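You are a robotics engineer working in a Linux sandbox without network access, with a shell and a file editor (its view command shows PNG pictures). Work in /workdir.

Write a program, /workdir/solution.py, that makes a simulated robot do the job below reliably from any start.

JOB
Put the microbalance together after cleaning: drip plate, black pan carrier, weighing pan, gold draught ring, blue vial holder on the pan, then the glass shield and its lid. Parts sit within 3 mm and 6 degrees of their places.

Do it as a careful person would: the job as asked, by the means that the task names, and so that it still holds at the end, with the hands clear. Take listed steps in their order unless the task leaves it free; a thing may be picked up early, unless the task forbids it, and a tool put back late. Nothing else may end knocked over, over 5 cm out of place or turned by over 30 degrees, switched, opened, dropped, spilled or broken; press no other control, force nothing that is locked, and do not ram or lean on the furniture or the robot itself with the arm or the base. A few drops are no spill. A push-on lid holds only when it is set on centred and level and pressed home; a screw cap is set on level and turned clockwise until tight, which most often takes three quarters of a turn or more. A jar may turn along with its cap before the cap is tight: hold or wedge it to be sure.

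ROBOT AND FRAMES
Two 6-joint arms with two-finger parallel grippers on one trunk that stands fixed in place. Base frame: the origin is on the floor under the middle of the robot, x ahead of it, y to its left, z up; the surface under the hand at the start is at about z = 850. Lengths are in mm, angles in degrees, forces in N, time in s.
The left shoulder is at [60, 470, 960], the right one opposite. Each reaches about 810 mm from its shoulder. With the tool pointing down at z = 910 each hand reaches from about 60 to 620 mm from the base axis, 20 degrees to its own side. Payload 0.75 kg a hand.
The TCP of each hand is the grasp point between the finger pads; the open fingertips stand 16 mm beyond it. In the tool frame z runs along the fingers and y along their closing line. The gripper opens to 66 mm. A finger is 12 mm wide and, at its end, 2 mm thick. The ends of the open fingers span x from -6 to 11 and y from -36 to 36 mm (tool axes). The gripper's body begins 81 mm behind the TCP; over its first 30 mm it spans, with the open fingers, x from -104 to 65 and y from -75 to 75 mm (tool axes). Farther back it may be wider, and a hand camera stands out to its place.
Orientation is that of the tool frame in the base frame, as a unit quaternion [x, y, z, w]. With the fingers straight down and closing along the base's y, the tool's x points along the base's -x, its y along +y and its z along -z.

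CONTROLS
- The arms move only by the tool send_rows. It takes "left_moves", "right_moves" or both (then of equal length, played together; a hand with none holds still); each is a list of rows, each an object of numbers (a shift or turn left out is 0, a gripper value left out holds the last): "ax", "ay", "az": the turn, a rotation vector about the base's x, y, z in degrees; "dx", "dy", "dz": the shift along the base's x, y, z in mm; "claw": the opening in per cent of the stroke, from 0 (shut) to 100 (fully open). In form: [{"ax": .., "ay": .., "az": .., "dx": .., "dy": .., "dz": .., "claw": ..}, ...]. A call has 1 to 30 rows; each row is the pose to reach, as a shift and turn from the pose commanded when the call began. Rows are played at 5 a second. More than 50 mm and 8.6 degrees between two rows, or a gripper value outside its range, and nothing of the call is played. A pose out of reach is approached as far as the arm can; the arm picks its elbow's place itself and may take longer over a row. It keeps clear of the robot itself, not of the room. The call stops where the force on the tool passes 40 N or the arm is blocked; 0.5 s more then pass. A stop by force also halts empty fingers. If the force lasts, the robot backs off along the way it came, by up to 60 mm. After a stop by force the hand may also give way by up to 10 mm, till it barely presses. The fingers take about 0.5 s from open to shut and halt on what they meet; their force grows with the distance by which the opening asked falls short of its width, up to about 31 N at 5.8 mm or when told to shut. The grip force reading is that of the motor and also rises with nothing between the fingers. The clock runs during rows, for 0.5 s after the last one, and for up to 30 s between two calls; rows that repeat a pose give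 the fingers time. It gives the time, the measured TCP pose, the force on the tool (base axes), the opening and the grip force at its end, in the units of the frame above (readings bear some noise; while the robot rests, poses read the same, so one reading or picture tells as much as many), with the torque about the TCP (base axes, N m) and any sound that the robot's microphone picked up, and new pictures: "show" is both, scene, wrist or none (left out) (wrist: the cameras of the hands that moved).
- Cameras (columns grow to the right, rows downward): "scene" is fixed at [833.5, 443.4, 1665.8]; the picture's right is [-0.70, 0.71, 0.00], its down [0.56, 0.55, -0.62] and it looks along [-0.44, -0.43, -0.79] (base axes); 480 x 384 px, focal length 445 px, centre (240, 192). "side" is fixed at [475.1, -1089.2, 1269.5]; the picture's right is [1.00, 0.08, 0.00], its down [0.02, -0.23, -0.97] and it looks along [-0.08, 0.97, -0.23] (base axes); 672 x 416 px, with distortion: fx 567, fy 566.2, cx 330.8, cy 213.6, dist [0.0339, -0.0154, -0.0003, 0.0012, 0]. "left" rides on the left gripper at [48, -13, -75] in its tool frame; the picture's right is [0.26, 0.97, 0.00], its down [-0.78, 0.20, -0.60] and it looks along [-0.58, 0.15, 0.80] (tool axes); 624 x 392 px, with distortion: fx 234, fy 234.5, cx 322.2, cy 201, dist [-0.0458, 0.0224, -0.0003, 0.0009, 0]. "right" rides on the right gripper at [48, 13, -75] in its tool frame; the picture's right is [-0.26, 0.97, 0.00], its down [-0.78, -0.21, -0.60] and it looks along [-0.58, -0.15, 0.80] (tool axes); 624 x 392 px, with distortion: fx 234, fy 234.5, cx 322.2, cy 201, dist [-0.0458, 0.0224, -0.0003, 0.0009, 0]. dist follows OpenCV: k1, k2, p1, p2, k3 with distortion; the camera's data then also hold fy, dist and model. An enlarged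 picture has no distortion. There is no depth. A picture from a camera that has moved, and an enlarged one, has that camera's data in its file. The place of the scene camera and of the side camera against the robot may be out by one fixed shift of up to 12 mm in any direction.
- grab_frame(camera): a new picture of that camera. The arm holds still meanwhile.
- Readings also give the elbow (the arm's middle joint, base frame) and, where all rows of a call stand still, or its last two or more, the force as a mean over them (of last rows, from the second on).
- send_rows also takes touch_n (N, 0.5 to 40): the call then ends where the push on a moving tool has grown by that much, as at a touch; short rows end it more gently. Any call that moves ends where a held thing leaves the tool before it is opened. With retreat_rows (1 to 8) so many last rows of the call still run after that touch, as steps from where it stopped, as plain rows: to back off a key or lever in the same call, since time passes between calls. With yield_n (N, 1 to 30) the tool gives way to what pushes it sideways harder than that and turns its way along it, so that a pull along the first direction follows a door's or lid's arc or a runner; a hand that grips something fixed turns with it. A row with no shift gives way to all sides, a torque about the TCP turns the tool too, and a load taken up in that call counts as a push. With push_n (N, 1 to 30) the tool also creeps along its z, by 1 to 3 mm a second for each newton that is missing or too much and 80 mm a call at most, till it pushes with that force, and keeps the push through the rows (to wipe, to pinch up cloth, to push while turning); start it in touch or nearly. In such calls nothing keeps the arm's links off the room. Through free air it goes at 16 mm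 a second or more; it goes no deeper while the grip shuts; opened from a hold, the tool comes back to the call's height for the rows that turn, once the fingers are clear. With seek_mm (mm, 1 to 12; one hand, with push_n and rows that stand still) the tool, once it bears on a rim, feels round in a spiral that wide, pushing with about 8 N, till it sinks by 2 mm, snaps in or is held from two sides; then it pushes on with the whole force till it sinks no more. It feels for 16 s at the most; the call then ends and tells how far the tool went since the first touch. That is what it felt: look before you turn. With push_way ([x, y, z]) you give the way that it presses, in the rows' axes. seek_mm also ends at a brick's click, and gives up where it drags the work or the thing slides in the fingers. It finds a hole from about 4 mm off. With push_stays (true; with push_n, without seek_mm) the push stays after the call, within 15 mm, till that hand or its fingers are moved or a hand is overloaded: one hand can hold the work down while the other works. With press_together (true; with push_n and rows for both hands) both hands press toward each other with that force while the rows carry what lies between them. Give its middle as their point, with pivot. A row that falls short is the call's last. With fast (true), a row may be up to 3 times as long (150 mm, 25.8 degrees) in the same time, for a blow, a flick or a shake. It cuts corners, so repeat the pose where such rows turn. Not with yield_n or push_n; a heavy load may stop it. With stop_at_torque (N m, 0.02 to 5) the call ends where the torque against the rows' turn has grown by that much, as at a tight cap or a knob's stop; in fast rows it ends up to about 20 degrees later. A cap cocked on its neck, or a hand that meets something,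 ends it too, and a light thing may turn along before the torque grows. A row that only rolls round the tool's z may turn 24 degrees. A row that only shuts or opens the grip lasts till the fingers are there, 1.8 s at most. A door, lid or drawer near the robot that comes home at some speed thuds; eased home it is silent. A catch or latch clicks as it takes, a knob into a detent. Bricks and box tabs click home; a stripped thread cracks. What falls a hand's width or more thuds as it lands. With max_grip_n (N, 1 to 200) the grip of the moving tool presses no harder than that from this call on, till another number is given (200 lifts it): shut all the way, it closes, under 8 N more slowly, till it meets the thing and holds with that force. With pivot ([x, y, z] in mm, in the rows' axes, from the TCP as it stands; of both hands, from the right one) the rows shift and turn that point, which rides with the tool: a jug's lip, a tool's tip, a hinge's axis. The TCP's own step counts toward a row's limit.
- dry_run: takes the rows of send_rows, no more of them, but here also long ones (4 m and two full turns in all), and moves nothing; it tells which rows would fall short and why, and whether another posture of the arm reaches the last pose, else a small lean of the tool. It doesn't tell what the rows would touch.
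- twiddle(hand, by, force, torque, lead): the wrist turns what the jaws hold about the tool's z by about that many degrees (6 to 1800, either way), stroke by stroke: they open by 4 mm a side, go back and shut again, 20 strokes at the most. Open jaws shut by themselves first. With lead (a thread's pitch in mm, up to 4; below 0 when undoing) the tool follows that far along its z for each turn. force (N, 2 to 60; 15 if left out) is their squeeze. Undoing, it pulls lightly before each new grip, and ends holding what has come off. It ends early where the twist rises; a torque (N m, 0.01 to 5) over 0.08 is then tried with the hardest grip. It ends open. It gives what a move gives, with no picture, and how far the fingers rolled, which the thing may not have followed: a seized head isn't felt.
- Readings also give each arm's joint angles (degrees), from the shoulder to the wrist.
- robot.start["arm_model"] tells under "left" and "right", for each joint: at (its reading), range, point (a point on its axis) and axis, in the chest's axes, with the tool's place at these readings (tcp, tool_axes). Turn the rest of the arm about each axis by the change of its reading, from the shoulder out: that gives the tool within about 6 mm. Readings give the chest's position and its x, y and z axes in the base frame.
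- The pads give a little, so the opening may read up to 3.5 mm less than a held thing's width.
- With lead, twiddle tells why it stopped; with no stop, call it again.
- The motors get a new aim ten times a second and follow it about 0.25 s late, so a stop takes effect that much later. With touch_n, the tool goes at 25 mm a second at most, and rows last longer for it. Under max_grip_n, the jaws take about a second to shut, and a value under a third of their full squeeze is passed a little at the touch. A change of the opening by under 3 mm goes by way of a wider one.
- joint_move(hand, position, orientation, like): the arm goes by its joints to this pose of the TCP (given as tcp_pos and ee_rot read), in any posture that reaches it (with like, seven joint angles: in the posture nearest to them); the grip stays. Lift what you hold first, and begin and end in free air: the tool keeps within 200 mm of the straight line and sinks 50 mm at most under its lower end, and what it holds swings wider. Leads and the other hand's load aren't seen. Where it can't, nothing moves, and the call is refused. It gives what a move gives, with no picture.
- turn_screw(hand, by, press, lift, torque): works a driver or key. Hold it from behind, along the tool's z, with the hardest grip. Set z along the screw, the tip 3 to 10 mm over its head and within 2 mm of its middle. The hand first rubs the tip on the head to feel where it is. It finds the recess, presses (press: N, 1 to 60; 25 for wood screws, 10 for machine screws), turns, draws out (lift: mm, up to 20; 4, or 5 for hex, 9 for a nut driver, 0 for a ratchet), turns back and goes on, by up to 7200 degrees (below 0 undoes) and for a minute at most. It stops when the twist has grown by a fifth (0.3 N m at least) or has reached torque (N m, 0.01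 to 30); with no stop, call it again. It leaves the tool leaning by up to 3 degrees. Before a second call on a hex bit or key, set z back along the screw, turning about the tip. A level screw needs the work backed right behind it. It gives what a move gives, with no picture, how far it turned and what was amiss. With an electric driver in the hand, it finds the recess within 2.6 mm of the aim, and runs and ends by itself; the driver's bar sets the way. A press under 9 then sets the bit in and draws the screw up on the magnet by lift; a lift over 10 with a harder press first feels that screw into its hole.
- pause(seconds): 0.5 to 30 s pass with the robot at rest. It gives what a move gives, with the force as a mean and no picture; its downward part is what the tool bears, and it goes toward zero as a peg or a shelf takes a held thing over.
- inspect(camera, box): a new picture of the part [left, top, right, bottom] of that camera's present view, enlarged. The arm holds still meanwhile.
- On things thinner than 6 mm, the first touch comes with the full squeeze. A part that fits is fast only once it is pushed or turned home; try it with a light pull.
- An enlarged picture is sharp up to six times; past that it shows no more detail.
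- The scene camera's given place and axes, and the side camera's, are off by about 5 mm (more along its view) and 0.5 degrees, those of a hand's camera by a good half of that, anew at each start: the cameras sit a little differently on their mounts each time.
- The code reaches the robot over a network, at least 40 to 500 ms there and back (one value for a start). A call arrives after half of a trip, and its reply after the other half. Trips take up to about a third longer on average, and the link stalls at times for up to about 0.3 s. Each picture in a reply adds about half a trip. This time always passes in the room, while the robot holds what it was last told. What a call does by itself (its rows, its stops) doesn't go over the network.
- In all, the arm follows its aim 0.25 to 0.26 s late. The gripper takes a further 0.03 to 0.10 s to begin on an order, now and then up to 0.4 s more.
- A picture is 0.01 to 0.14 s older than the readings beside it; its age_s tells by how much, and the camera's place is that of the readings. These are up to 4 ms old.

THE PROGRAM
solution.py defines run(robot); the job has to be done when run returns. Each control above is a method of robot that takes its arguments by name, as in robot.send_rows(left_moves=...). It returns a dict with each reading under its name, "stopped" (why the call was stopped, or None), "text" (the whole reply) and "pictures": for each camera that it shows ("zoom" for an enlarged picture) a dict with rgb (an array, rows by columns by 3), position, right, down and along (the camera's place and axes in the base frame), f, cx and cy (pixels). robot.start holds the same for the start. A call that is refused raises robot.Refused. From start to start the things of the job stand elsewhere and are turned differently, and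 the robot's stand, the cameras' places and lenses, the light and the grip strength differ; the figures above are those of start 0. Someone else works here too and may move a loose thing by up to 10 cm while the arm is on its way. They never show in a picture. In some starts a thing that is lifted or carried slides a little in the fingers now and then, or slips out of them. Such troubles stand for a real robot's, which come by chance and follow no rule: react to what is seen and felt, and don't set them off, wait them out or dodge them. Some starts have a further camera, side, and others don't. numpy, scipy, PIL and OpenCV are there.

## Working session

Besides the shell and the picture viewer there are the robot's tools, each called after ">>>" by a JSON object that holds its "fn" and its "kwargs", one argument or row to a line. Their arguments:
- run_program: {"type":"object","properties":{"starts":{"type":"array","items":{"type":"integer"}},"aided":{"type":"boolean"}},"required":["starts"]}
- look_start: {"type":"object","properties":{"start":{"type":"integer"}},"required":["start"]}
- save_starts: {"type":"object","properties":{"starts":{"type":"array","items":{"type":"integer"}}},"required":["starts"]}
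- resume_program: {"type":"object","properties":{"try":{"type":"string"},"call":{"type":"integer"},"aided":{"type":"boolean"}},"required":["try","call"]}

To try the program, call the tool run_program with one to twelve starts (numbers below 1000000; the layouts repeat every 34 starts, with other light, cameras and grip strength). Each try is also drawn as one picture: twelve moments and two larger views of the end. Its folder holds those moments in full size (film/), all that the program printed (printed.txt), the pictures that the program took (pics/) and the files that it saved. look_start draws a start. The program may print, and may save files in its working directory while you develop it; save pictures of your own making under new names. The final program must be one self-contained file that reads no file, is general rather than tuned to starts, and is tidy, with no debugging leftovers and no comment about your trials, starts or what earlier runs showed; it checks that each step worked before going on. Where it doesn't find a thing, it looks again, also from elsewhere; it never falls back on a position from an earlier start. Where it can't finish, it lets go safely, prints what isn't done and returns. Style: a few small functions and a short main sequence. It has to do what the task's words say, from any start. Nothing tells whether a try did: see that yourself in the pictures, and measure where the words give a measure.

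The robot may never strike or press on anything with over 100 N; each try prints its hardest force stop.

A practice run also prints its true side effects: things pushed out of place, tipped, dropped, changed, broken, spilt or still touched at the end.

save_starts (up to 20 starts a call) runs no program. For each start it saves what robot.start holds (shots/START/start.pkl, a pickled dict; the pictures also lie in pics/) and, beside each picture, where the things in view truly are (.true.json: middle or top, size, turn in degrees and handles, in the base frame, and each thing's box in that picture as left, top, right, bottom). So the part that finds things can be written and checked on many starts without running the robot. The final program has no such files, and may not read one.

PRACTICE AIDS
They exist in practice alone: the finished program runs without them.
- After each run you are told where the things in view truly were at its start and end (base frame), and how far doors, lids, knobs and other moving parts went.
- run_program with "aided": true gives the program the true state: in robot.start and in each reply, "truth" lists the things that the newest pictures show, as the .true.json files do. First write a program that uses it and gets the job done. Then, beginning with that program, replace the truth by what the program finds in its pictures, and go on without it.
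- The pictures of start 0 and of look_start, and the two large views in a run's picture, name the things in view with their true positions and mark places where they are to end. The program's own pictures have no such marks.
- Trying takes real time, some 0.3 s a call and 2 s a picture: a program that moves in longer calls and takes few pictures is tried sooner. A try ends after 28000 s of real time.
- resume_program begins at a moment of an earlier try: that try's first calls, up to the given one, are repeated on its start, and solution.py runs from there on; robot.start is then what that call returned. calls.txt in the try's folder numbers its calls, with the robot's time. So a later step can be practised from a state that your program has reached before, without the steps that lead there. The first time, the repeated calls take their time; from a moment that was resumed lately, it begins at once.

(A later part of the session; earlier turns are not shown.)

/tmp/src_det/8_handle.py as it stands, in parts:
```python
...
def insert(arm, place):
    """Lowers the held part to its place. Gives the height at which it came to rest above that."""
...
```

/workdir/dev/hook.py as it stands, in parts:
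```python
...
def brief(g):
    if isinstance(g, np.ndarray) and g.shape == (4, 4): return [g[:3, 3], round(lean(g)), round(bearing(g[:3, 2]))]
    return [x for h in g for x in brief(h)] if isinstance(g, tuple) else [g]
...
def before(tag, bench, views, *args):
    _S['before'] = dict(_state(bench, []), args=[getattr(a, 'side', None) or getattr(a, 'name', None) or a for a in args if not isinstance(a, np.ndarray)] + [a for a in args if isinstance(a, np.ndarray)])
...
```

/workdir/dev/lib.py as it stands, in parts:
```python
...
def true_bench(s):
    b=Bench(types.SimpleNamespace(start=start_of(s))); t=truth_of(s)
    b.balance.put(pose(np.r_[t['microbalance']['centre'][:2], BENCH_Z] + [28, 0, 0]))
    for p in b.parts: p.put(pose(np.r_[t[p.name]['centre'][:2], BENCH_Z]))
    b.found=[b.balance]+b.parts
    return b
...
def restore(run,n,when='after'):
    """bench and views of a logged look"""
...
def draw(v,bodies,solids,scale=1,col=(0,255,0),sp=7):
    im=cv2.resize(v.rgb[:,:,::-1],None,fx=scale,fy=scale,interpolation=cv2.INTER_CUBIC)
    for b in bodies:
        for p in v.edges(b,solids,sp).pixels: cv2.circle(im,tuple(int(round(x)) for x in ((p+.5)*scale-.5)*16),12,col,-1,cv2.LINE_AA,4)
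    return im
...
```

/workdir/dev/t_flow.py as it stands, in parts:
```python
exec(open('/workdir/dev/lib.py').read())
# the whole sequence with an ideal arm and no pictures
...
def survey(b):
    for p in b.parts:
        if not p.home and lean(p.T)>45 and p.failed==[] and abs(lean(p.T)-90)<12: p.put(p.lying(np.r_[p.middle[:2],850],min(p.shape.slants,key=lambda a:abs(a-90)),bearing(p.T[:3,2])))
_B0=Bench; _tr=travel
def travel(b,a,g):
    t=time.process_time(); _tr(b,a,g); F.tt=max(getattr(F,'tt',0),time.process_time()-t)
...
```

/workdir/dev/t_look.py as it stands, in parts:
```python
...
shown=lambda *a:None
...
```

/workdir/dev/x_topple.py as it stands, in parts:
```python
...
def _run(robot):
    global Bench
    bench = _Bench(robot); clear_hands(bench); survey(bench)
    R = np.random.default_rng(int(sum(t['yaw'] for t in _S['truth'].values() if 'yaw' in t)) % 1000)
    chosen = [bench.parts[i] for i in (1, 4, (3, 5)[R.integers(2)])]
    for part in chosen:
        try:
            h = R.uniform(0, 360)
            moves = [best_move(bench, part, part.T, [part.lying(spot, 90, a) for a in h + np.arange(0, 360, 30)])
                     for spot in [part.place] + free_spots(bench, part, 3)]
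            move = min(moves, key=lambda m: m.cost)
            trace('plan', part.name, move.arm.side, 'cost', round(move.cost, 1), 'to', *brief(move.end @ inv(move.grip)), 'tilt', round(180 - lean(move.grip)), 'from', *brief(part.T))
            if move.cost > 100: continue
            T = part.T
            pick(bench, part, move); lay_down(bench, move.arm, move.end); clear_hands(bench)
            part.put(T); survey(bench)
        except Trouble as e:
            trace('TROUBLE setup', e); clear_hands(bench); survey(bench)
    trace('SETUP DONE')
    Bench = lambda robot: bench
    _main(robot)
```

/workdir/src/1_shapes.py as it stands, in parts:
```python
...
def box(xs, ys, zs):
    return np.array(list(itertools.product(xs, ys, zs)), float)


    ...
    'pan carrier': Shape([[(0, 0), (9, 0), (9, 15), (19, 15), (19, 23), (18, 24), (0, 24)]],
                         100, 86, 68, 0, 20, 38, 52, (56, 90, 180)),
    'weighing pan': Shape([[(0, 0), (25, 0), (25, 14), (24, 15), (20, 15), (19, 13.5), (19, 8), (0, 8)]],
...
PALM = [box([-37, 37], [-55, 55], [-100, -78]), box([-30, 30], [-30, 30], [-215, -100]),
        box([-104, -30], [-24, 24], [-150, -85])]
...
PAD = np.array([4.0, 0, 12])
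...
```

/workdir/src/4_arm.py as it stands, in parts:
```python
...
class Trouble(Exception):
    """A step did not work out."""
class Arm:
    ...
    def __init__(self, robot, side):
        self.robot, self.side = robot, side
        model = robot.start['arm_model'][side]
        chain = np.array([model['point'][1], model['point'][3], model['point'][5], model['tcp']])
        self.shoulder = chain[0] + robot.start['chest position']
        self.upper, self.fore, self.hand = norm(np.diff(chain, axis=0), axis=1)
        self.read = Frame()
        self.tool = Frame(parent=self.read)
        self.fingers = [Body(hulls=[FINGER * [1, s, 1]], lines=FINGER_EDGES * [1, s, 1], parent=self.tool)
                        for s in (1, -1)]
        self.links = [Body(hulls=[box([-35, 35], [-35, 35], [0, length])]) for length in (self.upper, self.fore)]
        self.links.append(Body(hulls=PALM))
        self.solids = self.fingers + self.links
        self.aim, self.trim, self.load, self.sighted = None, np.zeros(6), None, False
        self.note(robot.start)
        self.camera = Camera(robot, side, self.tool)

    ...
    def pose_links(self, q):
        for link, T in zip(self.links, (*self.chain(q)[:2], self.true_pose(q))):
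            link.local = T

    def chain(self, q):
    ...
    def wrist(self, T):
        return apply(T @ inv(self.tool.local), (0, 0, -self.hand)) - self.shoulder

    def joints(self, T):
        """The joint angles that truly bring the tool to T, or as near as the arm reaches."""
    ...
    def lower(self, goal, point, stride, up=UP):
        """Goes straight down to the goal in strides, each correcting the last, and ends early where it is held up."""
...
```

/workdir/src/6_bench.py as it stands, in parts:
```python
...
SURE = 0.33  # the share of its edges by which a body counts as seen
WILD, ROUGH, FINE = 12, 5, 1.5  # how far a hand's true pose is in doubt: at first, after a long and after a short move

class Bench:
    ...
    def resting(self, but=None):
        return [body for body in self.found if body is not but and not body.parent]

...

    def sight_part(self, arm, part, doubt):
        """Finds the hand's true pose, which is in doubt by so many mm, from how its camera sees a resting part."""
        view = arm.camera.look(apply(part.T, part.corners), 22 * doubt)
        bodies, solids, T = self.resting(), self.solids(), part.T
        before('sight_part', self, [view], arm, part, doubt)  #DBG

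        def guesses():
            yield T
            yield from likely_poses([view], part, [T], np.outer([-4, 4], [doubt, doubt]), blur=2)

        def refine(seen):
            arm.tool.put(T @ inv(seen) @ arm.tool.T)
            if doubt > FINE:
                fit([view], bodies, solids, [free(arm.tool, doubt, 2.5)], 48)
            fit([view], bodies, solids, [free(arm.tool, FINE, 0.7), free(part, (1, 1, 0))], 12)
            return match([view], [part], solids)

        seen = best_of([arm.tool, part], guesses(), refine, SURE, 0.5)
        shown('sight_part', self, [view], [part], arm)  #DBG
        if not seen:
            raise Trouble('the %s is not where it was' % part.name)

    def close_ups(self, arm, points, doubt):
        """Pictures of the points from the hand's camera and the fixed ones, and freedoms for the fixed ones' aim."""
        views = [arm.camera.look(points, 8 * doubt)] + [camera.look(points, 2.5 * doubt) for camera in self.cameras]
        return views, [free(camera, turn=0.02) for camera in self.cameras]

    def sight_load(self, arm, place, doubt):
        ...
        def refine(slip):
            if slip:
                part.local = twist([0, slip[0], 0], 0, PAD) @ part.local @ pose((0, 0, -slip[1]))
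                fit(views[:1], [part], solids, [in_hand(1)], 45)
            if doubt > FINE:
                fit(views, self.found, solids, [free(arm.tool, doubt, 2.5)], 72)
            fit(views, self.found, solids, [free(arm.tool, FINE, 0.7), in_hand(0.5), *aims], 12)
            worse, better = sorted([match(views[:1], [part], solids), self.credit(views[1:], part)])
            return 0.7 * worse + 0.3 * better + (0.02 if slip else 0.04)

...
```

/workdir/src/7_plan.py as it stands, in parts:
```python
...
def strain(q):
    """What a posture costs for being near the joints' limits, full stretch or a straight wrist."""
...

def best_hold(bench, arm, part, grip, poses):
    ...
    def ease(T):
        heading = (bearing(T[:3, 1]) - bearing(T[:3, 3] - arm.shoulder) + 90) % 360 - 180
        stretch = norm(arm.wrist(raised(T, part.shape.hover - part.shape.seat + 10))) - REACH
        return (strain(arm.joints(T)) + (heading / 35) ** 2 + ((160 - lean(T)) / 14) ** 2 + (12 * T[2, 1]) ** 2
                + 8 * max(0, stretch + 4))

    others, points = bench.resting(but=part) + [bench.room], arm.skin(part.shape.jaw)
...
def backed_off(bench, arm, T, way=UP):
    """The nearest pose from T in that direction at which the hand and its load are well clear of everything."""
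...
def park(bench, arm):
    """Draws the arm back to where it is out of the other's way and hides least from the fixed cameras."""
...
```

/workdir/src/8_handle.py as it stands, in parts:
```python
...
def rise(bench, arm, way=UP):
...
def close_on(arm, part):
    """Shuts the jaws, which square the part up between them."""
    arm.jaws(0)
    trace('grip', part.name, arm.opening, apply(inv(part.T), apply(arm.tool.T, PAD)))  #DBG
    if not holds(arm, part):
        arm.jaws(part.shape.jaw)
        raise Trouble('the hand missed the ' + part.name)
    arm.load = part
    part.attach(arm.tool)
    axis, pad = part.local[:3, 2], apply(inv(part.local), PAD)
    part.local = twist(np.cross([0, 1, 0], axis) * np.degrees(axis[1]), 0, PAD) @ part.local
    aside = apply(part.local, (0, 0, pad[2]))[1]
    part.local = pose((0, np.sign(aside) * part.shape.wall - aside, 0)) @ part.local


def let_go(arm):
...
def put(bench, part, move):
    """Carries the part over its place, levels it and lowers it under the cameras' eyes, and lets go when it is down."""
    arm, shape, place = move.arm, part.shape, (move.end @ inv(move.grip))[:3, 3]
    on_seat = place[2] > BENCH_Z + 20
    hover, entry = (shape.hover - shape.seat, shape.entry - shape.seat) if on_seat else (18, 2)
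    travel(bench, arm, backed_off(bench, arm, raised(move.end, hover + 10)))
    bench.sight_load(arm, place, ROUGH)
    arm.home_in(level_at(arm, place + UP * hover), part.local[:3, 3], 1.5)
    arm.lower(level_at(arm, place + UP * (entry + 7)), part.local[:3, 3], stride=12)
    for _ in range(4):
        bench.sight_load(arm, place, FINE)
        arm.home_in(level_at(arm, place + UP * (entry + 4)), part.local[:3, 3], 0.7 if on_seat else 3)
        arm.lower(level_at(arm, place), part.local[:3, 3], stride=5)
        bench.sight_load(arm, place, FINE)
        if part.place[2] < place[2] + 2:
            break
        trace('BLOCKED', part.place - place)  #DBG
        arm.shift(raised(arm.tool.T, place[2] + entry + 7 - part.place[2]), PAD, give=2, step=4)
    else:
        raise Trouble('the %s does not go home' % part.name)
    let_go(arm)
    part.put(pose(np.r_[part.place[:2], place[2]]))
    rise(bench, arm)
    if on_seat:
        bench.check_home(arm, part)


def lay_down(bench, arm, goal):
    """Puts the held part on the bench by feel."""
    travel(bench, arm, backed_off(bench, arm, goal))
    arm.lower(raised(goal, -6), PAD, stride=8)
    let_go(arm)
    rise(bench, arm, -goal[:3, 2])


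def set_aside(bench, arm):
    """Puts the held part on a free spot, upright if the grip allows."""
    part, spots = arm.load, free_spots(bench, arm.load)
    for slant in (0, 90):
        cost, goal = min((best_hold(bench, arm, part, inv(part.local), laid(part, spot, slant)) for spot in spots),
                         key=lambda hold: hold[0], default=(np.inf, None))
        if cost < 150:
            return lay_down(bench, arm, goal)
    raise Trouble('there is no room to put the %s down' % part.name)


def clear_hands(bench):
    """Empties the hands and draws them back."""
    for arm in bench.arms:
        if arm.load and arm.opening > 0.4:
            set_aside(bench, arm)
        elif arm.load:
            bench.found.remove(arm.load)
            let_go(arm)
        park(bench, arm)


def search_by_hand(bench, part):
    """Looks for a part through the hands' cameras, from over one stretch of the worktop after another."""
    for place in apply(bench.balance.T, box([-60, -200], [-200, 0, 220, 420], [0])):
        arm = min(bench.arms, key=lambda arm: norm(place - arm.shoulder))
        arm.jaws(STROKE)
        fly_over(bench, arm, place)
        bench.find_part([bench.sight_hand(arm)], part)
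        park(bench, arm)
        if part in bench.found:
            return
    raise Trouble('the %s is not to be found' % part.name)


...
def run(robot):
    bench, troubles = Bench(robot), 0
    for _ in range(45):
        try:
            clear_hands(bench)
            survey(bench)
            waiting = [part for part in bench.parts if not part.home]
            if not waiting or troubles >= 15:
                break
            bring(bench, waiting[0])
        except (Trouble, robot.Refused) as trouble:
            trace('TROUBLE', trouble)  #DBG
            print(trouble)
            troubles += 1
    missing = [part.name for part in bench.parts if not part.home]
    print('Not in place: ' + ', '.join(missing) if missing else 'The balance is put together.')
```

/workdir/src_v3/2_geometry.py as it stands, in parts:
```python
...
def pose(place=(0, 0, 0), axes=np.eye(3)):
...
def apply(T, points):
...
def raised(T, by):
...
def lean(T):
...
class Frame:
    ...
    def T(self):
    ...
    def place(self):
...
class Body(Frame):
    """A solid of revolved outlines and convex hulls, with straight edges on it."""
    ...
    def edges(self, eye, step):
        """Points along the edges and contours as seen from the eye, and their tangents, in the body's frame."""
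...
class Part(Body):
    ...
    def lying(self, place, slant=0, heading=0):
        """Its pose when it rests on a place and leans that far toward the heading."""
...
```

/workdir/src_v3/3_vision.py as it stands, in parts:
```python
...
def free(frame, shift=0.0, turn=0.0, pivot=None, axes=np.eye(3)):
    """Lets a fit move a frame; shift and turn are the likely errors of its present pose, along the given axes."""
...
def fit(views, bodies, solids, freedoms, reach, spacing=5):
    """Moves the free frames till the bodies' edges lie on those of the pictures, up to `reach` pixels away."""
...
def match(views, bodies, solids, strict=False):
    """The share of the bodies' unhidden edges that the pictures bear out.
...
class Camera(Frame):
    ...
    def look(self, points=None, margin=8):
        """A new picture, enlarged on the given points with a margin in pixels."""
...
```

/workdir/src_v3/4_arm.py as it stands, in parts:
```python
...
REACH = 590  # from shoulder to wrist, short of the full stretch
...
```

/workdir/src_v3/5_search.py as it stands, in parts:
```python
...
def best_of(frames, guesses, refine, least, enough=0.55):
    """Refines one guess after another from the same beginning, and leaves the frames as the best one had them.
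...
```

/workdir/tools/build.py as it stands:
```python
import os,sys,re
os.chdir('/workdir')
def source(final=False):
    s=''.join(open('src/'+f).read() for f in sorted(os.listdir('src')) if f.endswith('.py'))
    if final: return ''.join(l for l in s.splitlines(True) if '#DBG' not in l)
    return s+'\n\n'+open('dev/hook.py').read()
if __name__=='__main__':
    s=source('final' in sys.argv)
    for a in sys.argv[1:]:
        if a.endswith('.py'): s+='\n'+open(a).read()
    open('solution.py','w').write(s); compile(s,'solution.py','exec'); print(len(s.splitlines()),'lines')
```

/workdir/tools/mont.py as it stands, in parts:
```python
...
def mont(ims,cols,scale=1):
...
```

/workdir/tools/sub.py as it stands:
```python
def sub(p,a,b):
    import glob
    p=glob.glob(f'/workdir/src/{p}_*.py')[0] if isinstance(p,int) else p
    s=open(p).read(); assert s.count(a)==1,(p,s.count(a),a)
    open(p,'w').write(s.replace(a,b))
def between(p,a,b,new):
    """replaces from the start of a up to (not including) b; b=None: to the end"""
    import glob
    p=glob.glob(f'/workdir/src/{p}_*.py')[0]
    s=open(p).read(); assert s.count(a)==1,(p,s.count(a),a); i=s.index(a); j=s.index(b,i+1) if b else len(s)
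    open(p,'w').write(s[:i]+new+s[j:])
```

View /workdir/view/a.png

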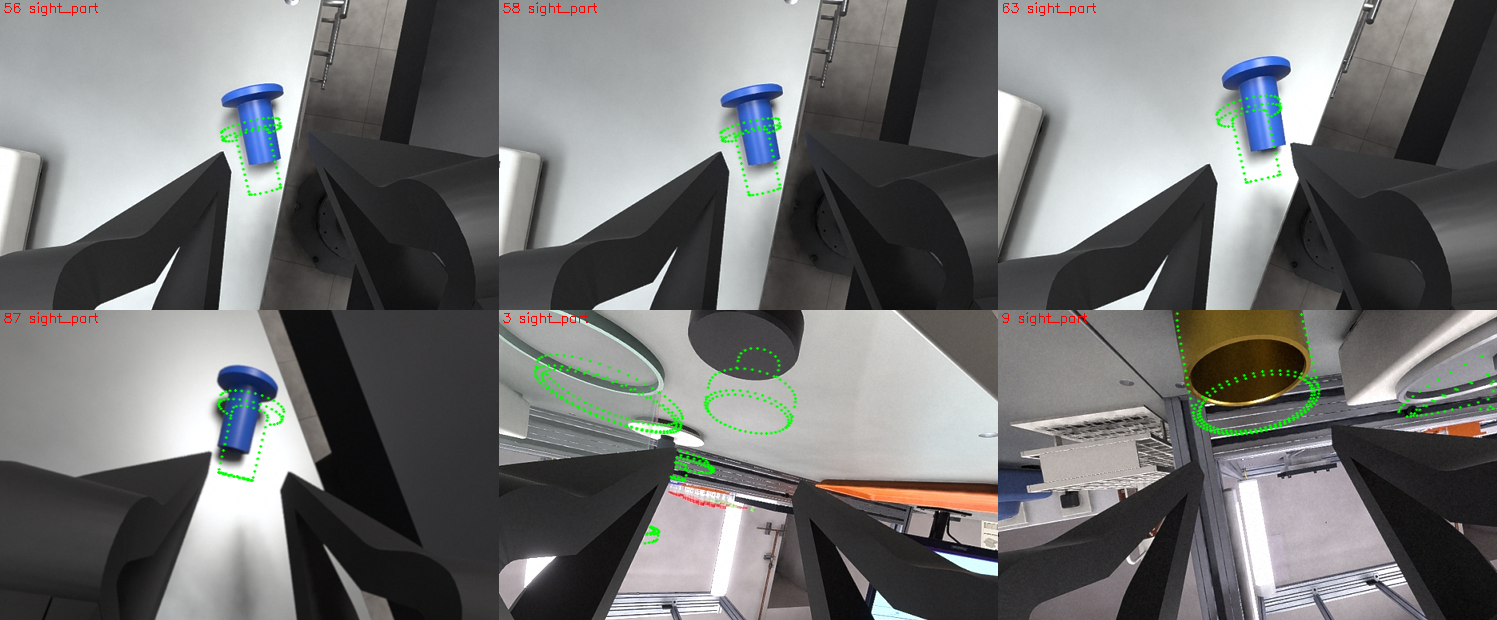

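```bash
cd /workdir && cat > /tmp/ed.py <<'E'
import sys; sys.path.insert(0,'/workdir/tools')
from sub import *
between(6,'    def sight_part(self, arm, part, doubt):','    def close_ups','''    def sight_part(self, arm, part, doubt):
        """Finds the hand's true pose, which is in doubt by so many mm, from how its camera sees a resting part."""
        view, bodies, solids = arm.camera.look(apply(part.T, part.corners), 22 * doubt), self.resting(), self.solids()
        before('sight_part', self, [view], arm, part, doubt)  #DBG

        def refine(shift):
            arm.tool.put(pose(arm.camera.T[:3, :3] @ shift) @ arm.tool.T)
            if doubt > FINE:
                fit([view], bodies, solids, [free(arm.tool, doubt, 2.5)], 48)
            fit([view], bodies, solids, [free(arm.tool, FINE, 0.7), free(part, (1, 1, 0))], 12)
            return match([view], [part], solids)

        shifts = sorted(2 * doubt * box(range(-2, 3), range(-2, 3), [0]), key=norm)[:21]
        seen = best_of([arm.tool, part], shifts, refine, SURE, 0.5)
        shown('sight_part', self, [view], [part], arm)  #DBG
        if not seen:
            raise Trouble('the %s is not where it was' % part.name)

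''')
sub(6,'WILD, ROUGH, FINE = 12, 5, 1.5','WILD, ROUGH, FINE = 12, 6, 1.5')
sub(6,'fit(views, self.found, solids, [free(arm.tool, doubt, 2.5)], 72)','fit(views, self.found, solids, [free(arm.tool, WILD, 2.5)], 72)')
E
python /tmp/ed.py
(timeout 570 python dev/t_look.py 6 014_start3/{3,13,49,51,53} 014_start0/{3,13} 014_start21/9 014_start26/{21,56,58,63,68,82,87} 013_start12/3 013_start19/24 013_start20/17 013_start24/3 013_start25/27 013_start30/20 > /tmp/a.txt & L=$(for s in 12 20 22 25 30; do grep -B20 "sight_load" runs/013_start$s/trace.txt | awk -v s=$s '/travel/{f=1} /sight_load/{if(f){sub("look","",$2); print "013_start" s "/" $2}; f=0}'; done); timeout 570 python dev/t_look.py 6 $L > /tmp/b.txt; wait; cat /tmp/a.txt; cut -c10- /tmp/b.txt | paste - - )
```

```text
014_start3/3 | d6 0.57x9 moved 21  2s
014_start3/13 | d6 0.42x21 moved 21  3s
014_start3/49 | d6 0.54x6 moved 24  1s
014_start3/51 | d6 0.55x6 moved 24  1s
014_start3/53 | d6 0.54x6 moved 24  1s
014_start0/3 | d6 0.72x9 moved 22  3s
014_start0/13 | d6 0.10x21 moved 0 FAIL 3s
014_start21/9 | d6 0.68x4 moved 15  1s
014_start26/21 | d6 0.58x7 moved 17  1s
014_start26/56 | d6 0.22x21 moved 0 FAIL 2s
014_start26/58 | d6 0.20x21 moved 0 FAIL 2s
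014_start26/63 | d6 0.63x4 moved 14  1s
014_start26/68 | d6 0.62x4 moved 14  0s
014_start26/82 | d6 0.66x2 moved 15  0s
014_start26/87 | d6 0.25x21 moved 0 FAIL 2s
013_start12/3 | d6 0.10x21 moved 0 FAIL 4s
013_start19/24 | d6 0.10x21 moved 0 FAIL 3s
013_start20/17 | d6 0.19x21 moved 0 FAIL 3s
013_start24/3 | d6 0.10x21 moved 0 FAIL 3s
013_start25/27 | d6 0.12x21 moved 0 FAIL 2s
013_start30/20 | d6 0.09x21 moved 0 FAIL 10s
12/7 | d6 0.66x1 moved 2 err 0.3 3s	12/14 | d6 0.64x1 moved 4 err 0.2 4s
12/21 | d6 0.62x1 moved 3 err 0.6 4s	12/28 | d6 0.74x1 moved 5 err 0.3 3s
12/35 | d6 0.57x1 moved 6 err 0.6 4s	12/42 | d6 0.76x1 moved 8 err 0.8 3s
12/49 | d6 0.64x1 moved 4 err 0.3 4s	20/5 | d6 0.62x1 moved 6 err 0.5 3s
20/12 | d6 0.64x1 moved 4 err 0.5 4s	20/21 | d6 0.53x15 moved 4 err 0.2 62s
20/28 | d6 0.67x1 moved 2 err 0.3 4s	20/35 | d6 0.53x15 moved 4 err 0.6 62s
20/42 | d6 0.72x1 moved 2 err 0.8 3s	20/49 | d6 0.62x1 moved 2 err 0.2 4s
22/5 | d6 0.58x1 moved 3 err 0.7 5s	22/12 | d6 0.55x15 moved 4 err 0.3 71s
22/19 | d6 0.51x15 moved 2 err 0.6 68s	22/26 | d6 0.66x1 moved 7 err 0.5 5s
22/33 | d6 0.43x15 moved 7 err 0.7 60s	22/41 | d6 0.77x1 moved 10 err 0.6 3s
22/48 | d6 0.65x1 moved 10 err 0.6 4s	25/5 | d6 0.70x1 moved 7 err 0.5 3s
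25/13 | d6 0.72x1 moved 5 err 0.3 4s	25/22 | d6 0.60x1 moved 7 err 0.4 4s
25/31 | d6 0.76x3 moved 5 err 1.0 11s	25/38 | d6 0.62x1 moved 3 err 0.5 4s
25/45 | d6 0.79x1 moved 4 err 0.3 4s	25/52 | d6 0.65x1 moved 8 err 0.4 4s
30/5 | d6 0.69x1 moved 5 err 0.4 3s	30/12 | d6 0.70x1 moved 5 err 0.5 5s
30/24 | d6 0.55x15 moved 10 err 0.6 60s	30/31 | d6 0.75x1 moved 4 err 0.5 4s
30/38 | d6 0.54x15 moved 4 err 0.7 62s	30/45 | d6 0.70x1 moved 8 err 0.4 3s
30/52 | d6 0.58x1 moved 10 err 0.5 3s	
```

```bash
cd /workdir && cat > /tmp/v.py <<'E'
exec(open('/workdir/dev/lib.py').read())
ims=[]
for n in (56,87):
    b,V,st=restore('014_start26',n,'before'); arm=[x for x in b.arms if x.side==st['before']['args'][0]][0]; p=b.parts[4]; v=V[0]; T=arm.tool.T; S=b.solids()
    print(*brief(p.T),p.middle,st['truth'][p.name],b.balance.place,st['truth']['microbalance']['centre'],v.f,[len(v.edges(x,S,5).points) for x in b.resting()], norm(p.middle-arm.camera.place))
    for sh in ((0,24,0),(0,12,0)):
        arm.tool.put(pose(arm.camera.T[:3,:3]@sh)@T); ims.append(draw(v,b.resting(),S,.6,sp=4))
        fit([v],b.resting(),S,[free(arm.tool,6,2.5)],48); print(match([v],[p],S)); ims.append(draw(v,b.resting(),S,.6,sp=4))
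cv2.imwrite('view/a.png',mont(ims,4))
E
python /tmp/v.py
```

```text
[283.5 -74.4 868.7] 104 110 [276.7 -56.2 864. ] {'name': 'vial holder', 'centre': [273.0, -65.0, 864.0], 'size': [36.0, 36.0, 40.0], 'yaw': -153.0, 'tilt': 104, 'foot_top_z': [836.0, 891.0]} [538.  48. 850.] [505.0, 40.0, 893.0] 303.2 [0, 0, 0, 0, 0, 0, 114, 0] 151.29142857604165
0.0
0.0
[289.6 -72.2 867.9] 103 59 [299.7 -55.5 863.5] {'name': 'vial holder', 'centre': [295.0, -64.0, 864.0], 'size': [36.0, 36.0, 40.0], 'yaw': 155.0, 'tilt': 104, 'foot_top_z': [836.0, 891.0]} [538.  48. 850.] [505.0, 40.0, 893.0] 286.4 [0, 0, 0, 0, 0, 0, 0, 149] 135.6156480194412
0.0
0.0
```

View /workdir/view/a.png

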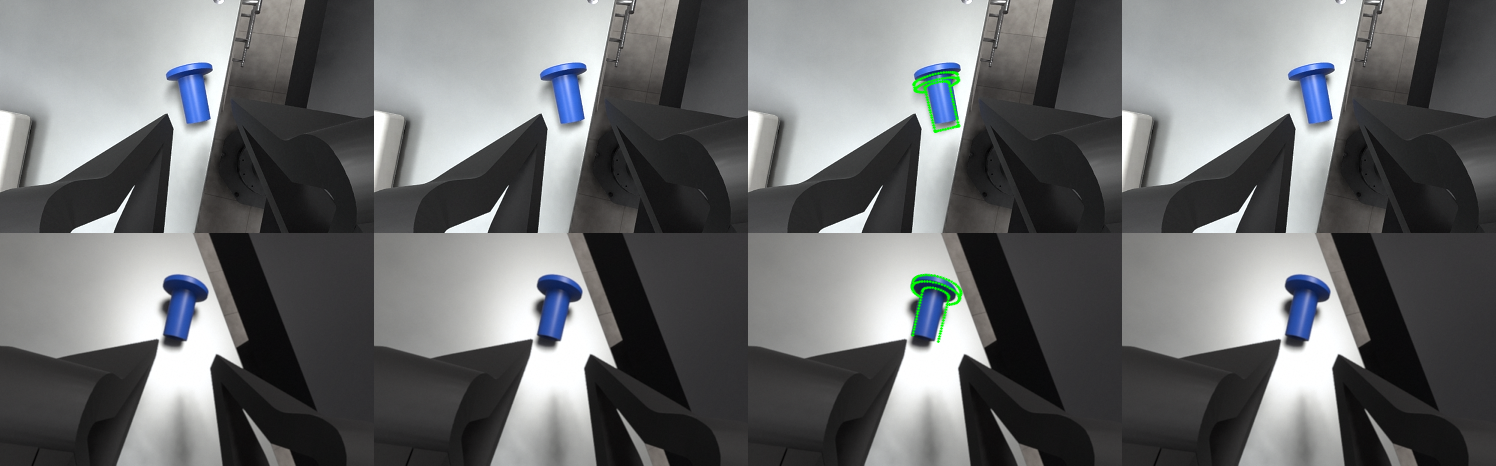

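```bash
cd /workdir && cat > /tmp/ed.py <<'E'
import sys; sys.path.insert(0,'/workdir/tools')
from sub import *
sub(4,'''        self.links = [Body(hulls=[box([-35, 35], [-35, 35], [0, length])]) for length in (self.upper, self.fore)]
        self.links.append(Body(hulls=PALM))
''','''        limbs = [[box([-35, 35], [-35, 35], [0, length])] for length in (self.upper, self.fore)]
        self.links = [Body(hulls=hulls, parent=self.tool) for hulls in (*limbs, PALM)]
''')
sub(4,'            link.local = T\n','            link.put(T)\n')
E
python /tmp/ed.py
(timeout 570 python dev/t_look.py 6 014_start3/{3,13,49,51,53} 014_start0/{3,13} 014_start21/9 014_start26/{21,56,58,63,68,82,87} 013_start12/3 013_start19/24 013_start20/17 013_start24/3 013_start25/27 013_start30/20 > /tmp/a.txt &  timeout 570 python dev/t_look.py 6 014_start17/{49,80} 014_start21/{28,40,71} 013_start25/31 > /tmp/b.txt; wait; cat /tmp/a.txt | paste - -; cat /tmp/b.txt )
```

```text
014_start3/3 | d6 0.57x9 moved 21  3s	014_start3/13 | d6 0.42x21 moved 21  6s
014_start3/49 | d6 0.54x6 moved 24  1s	014_start3/51 | d6 0.55x6 moved 24  1s
014_start3/53 | d6 0.54x6 moved 24  1s	014_start0/3 | d6 0.72x4 moved 22  2s
014_start0/13 | d6 0.10x21 moved 0 FAIL 5s	014_start21/9 | d6 0.68x4 moved 15  1s
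014_start26/21 | d6 0.58x4 moved 17  1s	014_start26/56 | d6 0.61x4 moved 16  1s
014_start26/58 | d6 0.58x4 moved 16  0s	014_start26/63 | d6 0.62x4 moved 14  1s
014_start26/68 | d6 0.62x4 moved 14  1s	014_start26/82 | d6 0.66x2 moved 15  0s
014_start26/87 | d6 0.54x4 moved 19  0s	013_start12/3 | d6 0.10x21 moved 0 FAIL 5s
013_start19/24 | d6 0.09x21 moved 0 FAIL 3s	013_start20/17 | d6 0.19x21 moved 0 FAIL 3s
013_start24/3 | d6 0.10x21 moved 0 FAIL 4s	013_start25/27 | d6 0.11x21 moved 0 FAIL 3s
013_start30/20 | d6 0.10x21 moved 0 FAIL 15s	
014_start17/49 | d6 0.77x1 moved 30 err 0.8 2s
014_start17/80 | d6 0.51x15 moved 22 err 10.0 15s
014_start21/28 | d6 0.74x1 moved 14 err 1.0 0s
014_start21/40 | d6 0.62x1 moved 16 err 0.6 4s
014_start21/71 | d6 0.56x15 moved 25 err 6.0 22s
013_start25/31 | d6 0.76x3 moved 5 err 1.0 11s
```

```bash
cd /workdir && cat > /tmp/ed.py <<'E'
import sys; sys.path.insert(0,'/workdir/tools')
from sub import *
between(8,'def set_aside(bench, arm):','def search_by_hand','''def clear_hands(bench):
    """Draws the hands back. A part that is still held is first put down where it was taken from."""
    for arm in bench.arms:
        if arm.load and arm.opening > 0.4:
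            arm.tool.local, origin = arm.taken_at
            lay_down(bench, arm, origin)
        elif arm.load:
            bench.found.remove(arm.load)
            let_go(arm)
        park(bench, arm)


''')
sub(8,'    arm.load = part\n','    arm.load, arm.taken_at = part, (arm.tool.local, arm.tool.T)\n')
sub(4,'        self.aim, self.trim, self.load, self.sighted = None, np.zeros(6), None, False\n','        self.aim, self.trim, self.sighted = None, np.zeros(6), False\n        self.load, self.taken_at = None, None\n')
sub(8,'        if part.place[2] < place[2] + 2:\n','        if part.place[2] < place[2] + (2 if on_seat else 12):\n')
sub(8,'''    """Puts the held part on the bench by feel."""''','''    """Puts the held part down by feel."""''')
E
python /tmp/ed.py; python dev/t_flow.py -t 0 17 | cut -c1-250
```

```text
 0 180 180 90 102 90 R20(16) L30(1) !!no hand can get at the pan carrier !!no hand can get at the pan carrier !!no hand can get at the pan carrier !!no hand can get at the pan carrier !!no hand can get at the pan carrier !!no hand can get at the pan 
17 180 180 90 102 90 R40(22) L30(2) !!no hand can get at the pan carrier !!no hand can get at the pan carrier !!no hand can get at the pan carrier !!no hand can get at the pan carrier !!no hand can get at the pan carrier !!no hand can get at the pan 
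```

>>> {"fn": "save_starts", "kwargs": {
  "starts": [777,1234,5003,9999,20011,33333,50021,77777,100003,250007,400009,555555,700001,850013,999983,123456]
}}

```text
shots/777: start.pkl, pics/000_scene.true.json, pics/000_right.true.json, pics/000_left.true.json, pics/000_side.true.json
shots/1234: start.pkl, pics/000_scene.true.json, pics/000_right.true.json, pics/000_left.true.json, pics/000_side.true.json
shots/5003: start.pkl, pics/000_scene.true.json, pics/000_right.true.json, pics/000_left.true.json, pics/000_side.true.json
shots/9999: start.pkl, pics/000_scene.true.json, pics/000_right.true.json, pics/000_left.true.json, pics/000_side.true.json
shots/20011: start.pkl, pics/000_scene.true.json, pics/000_right.true.json, pics/000_left.true.json, pics/000_side.true.json
shots/33333: start.pkl, pics/000_scene.true.json, pics/000_right.true.json, pics/000_left.true.json, pics/000_side.true.json
shots/50021: start.pkl, pics/000_scene.true.json, pics/000_right.true.json, pics/000_left.true.json, pics/000_side.true.json
shots/77777: start.pkl, pics/000_scene.true.json, pics/000_right.true.json, pics/000_left.true.json, pics/000_side.true.json
shots/100003: start.pkl, pics/000_scene.true.json, pics/000_right.true.json, pics/000_left.true.json, pics/000_side.true.json
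shots/250007: start.pkl, pics/000_scene.true.json, pics/000_right.true.json, pics/000_left.true.json, pics/000_side.true.json
shots/400009: start.pkl, pics/000_scene.true.json, pics/000_right.true.json, pics/000_left.true.json, pics/000_side.true.json
shots/555555: start.pkl, pics/000_scene.true.json, pics/000_right.true.json, pics/000_left.true.json, pics/000_side.true.json
shots/700001: start.pkl, pics/000_scene.true.json, pics/000_right.true.json, pics/000_left.true.json, pics/000_side.true.json
shots/850013: start.pkl, pics/000_scene.true.json, pics/000_right.true.json, pics/000_left.true.json, pics/000_side.true.json
shots/999983: start.pkl, pics/000_scene.true.json, pics/000_right.true.json, pics/000_left.true.json, pics/000_side.true.json
shots/123456: start.pkl, pics/000_scene.true.json, pics/000_right.true.json, pics/000_left.true.json, pics/000_side.true.json
```

```bash
cd /workdir && cat > /tmp/ed.py <<'E'
import sys; sys.path.insert(0,'/workdir/tools')
from sub import *
sub(1,'(56, 90, 180))','(90, 56, 180))')
sub('/workdir/dev/x_topple.py','''    chosen = [bench.parts[i] for i in (1, 4, (3, 5)[R.integers(2)])]
    for part in chosen:''','''    for part, slant in [(bench.parts[i], s) for i, s in ((5, 90), ((1, 125), (4, 100))[R.integers(2)])]:''')
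sub('/workdir/dev/x_topple.py','part.lying(spot, 90, a)','part.lying(spot, slant, a)')
sub('/workdir/dev/x_topple.py','move.cost > 100','move.cost > 140')
sub(8,'for _ in range(45):','for _ in range(36):')
E
python /tmp/ed.py; sed -i 's/min(p.shape.slants,key=lambda a:abs(a-90))/{"pan carrier":56}.get(p.name,p.shape.slants[0])/' dev/t_flow.py;  (python dev/t_flow.py -t 0 17 8 > /tmp/a.txt & python dev/t_flow.py -t 21 26 3 > /tmp/b.txt; wait; cat /tmp/a.txt /tmp/b.txt | cut -c1-250)
```

```text
 0 180 180 90 102 90 R20(16) L30(1) L130_(121) R40(22) L30(1) R130_(99) R50(40) L30(1) R55(30) !!the right hand does not come to its goal R60(30) L35(2) R60(57) L35(3) L60(76) L40(5) L40(5) | rows 2665 calls 336 51s travel 0.8s
17 180 180 90 102 90 R40(22) L30(2) R130_(83) R20(20) L30(1) R135_(85) R35(32) L35(2) R55(41) L35(2) L45(78) L35(3) L40(30) L40(5) L40(5) | rows 2608 calls 327 49s travel 0.8s
 8 180 90 90 102 90 L35(3) R130_(79) R30(17) L20(0) L50(68) L20(0) R35(26) L20(0) !!no hand can get at the vial holder !!no hand can get at the vial holder !!no hand can get at the vial holder !!no hand can get at the vial holder !!no hand can get at
21 90 180 90 102 90 R20(16) L30(2) R30(20) L30(1) L135_(100) L40(41) L30(2) R45(72) L35(2) L60(50) L35(3) L60(29) L40(4) L40(5) | rows 2542 calls 307 46s travel 1.1s
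26 180 90 90 102 90 L35(2) L130_(87) R20(20) L30(1) L40(48) L30(2) R35(26) L30(1) R60(68) L30(1) L35(30) L35(3) L35(3) | rows 2367 calls 290 40s travel 0.8s
 3 180 90 90 102 90 L30(2) R130_(80) R30(17) L20(0) L50(68) L20(0) R40(25) L20(0) L90_(105) L90_(98) R60(84) !!the right hand does not come to its goal R60(88) !!the right hand does not come to its goal R60(96) !!the right hand does not come to its g
```

```bash
cd /workdir && cat > /tmp/ed.py <<'E'
import sys; sys.path.insert(0,'/workdir/tools')
from sub import *
sub(7,'''        stretch = norm(arm.wrist(raised(T, part.shape.hover - part.shape.seat + 10))) - REACH
        return (strain(arm.joints(T)) + (heading / 35) ** 2 + ((160 - lean(T)) / 14) ** 2 + (12 * T[2, 1]) ** 2
                + 8 * max(0, stretch + 4))
''','''        lifted = raised(T, part.shape.hover - part.shape.seat + 10)
        beyond = 8 * max(0, norm(arm.wrist(lifted)) + 4 - REACH) + 200 * (arm.joints(lifted)[4] > WRIST_BEND - 2)
        return strain(arm.joints(T)) + beyond + (heading / 35) ** 2 + ((160 - lean(T)) / 14) ** 2 + (12 * T[2, 1]) ** 2
''')
E
python /tmp/ed.py; (python dev/t_flow.py -t 0 5 9 12 > /tmp/a.txt & python dev/t_flow.py -t 3 30 32 22 > /tmp/b.txt; wait; cat /tmp/a.txt /tmp/b.txt | cut -c1-250); python tools/build.py dev/x_topple.py
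```

```text
 0 180 180 90 102 90 R20(16) L30(1) L130_(121) R40(22) L30(1) R130_(99) R50(40) L30(1) R60(30) L35(2) R60(57) L35(3) L60(76) L40(5) L40(5) | rows 2568 calls 320 56s travel 1.0s
 5 180 180 90 102 90 L30(12) R130_(82) R30(17) L20(0) R135_(82) R40(29) L30(1) L60(48) L20(0) R90_(102) L60(55) L20(0) L60(35) L20(0) L20(0) | rows 2585 calls 327 55s travel 1.2s
 9 56 180 90 102 90 R20(0) R55(31) L30(1) R135_(90) R50(35) L30(1) R40(27) L30(1) R60(65) R30(1) L60(37) R35(2) L35(3) | rows 2291 calls 283 47s travel 0.7s
12 56 90 90 102 90 L30(2) L35(18) L20(0) L70_(82) R50(34) L20(0) L45(30) L20(0) L60(95) L20(0) L45(26) L20(0) L20(0) | rows 2598 calls 302 48s travel 0.8s
 3 180 90 90 102 90 L30(2) R130_(80) R30(17) L20(0) L50(68) L20(0) R40(25) L20(0) L90_(127) L90_(120) L90_(120) L90_(120) L90_(120) L90_(120) L90_(120) L90_(120) L90_(120) L90_(120) L90_(120) L90_(120) L90_(120) L90_(120) L90_(120) L90_(120) L90_(120
30 90 90 90 102 90 R30(2) R20(23) R35(3) L50(64) R35(2) R45(33) R35(3) R60(58) R35(3) L60(39) R40(4) L45(7) | rows 2087 calls 261 39s travel 0.7s
32 180 90 90 102 90 R20(18) L35(3) R130_(80) [room 18] R20(17) L20(0) L40(40) L20(0) L45(41) L30(2) L60(46) L30(1) L55(25) L30(1) L30(2) | rows 2591 calls 310 43s travel 0.7s
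22 180 90 90 102 90 R30(1) R130_(90) R30(26) R35(3) L90_(87) R35(35) R35(3) R45(46) R35(3) R60(55) R35(3) L60(30) [room 20] R40(4) L45(7) | rows 2449 calls 302 48s travel 0.7s
1265 lines
```

```bash
cd /workdir && timeout 100 python dev/t_flow.py -t -v 3 | grep "plan vial" | head -4 | cut -c1-250
```

```text
[0] plan vial holder left cost 126.6 to [241.1 -70.9 868.4] 102 105 tilt 90 from [326.8  70.1 868.4] 102 34 [-48.9  42.6  69.6 -12.7  69.8 101.8] [-71.1  47.1  61.7  -1.   59.3   4.3]
[0] plan vial holder left cost 119.6 to [241.1 -70.9 868.4] 102 105 tilt 90 from [241.  -70.8 862.8] 103 105 [-71.   46.8  63.5  -1.1  56.7   4.5] [-71.1  47.1  61.7  -1.   59.3   4.3]
[0] plan vial holder left cost 119.7 to [241.1 -70.9 868.4] 102 105 tilt 90 from [241.1 -70.9 862.6] 102 105 [-71.1  47.3  62.6  -1.   57.9   4.4] [-71.1  47.1  61.7  -1.   59.3   4.3]
[0] plan vial holder left cost 119.7 to [241.1 -70.9 868.4] 102 105 tilt 90 from [241.1 -70.9 862.6] 102 105 [-71.1  47.3  62.6  -1.   57.9   4.4] [-71.1  47.1  61.7  -1.   59.3   4.3]
```

```bash
cd /workdir && cat > /tmp/ed.py <<'E'
import sys; sys.path.insert(0,'/workdir/tools')
from sub import *
between(8,'def lay_down(bench, arm, goal):','def clear_hands','''def lay_down(bench, arm, goal):
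    """Puts the held part down by feel. It may roll or tip then, so it has to be found anew."""
    part = arm.load
    travel(bench, arm, backed_off(bench, arm, goal))
    arm.lower(raised(goal, -6), PAD, stride=8)
    let_go(arm)
    rise(bench, arm, -goal[:3, 2])
    bench.found.remove(part)


''')
sub(8,'''        lay_down(bench, move.arm, move.end)
    else:
        put(bench, part, move)
    part.failed.pop()
''','''        lay_down(bench, move.arm, move.end)
    else:
        put(bench, part, move)
        part.failed.pop()
''')
sub('/workdir/dev/t_flow.py',"""        if not p.home and lean(p.T)>45 and p.failed==[] and abs(lean(p.T)-90)<12: p.put(""","""        if p not in b.found: b.found.append(p); p.put(""")
E
python /tmp/ed.py; python dev/t_flow.py -t 3 | cut -c1-250; python tools/build.py dev/x_topple.py
```

```text
 3 180 90 90 102 90 L30(2) R130_(80) R30(17) L20(0) L50(68) L20(0) R40(25) L20(0) L90_(127) R60(74) L20(0) L60(34) L20(0) L20(0) | rows 2448 calls 306 57s travel 1.2s
1267 lines
```

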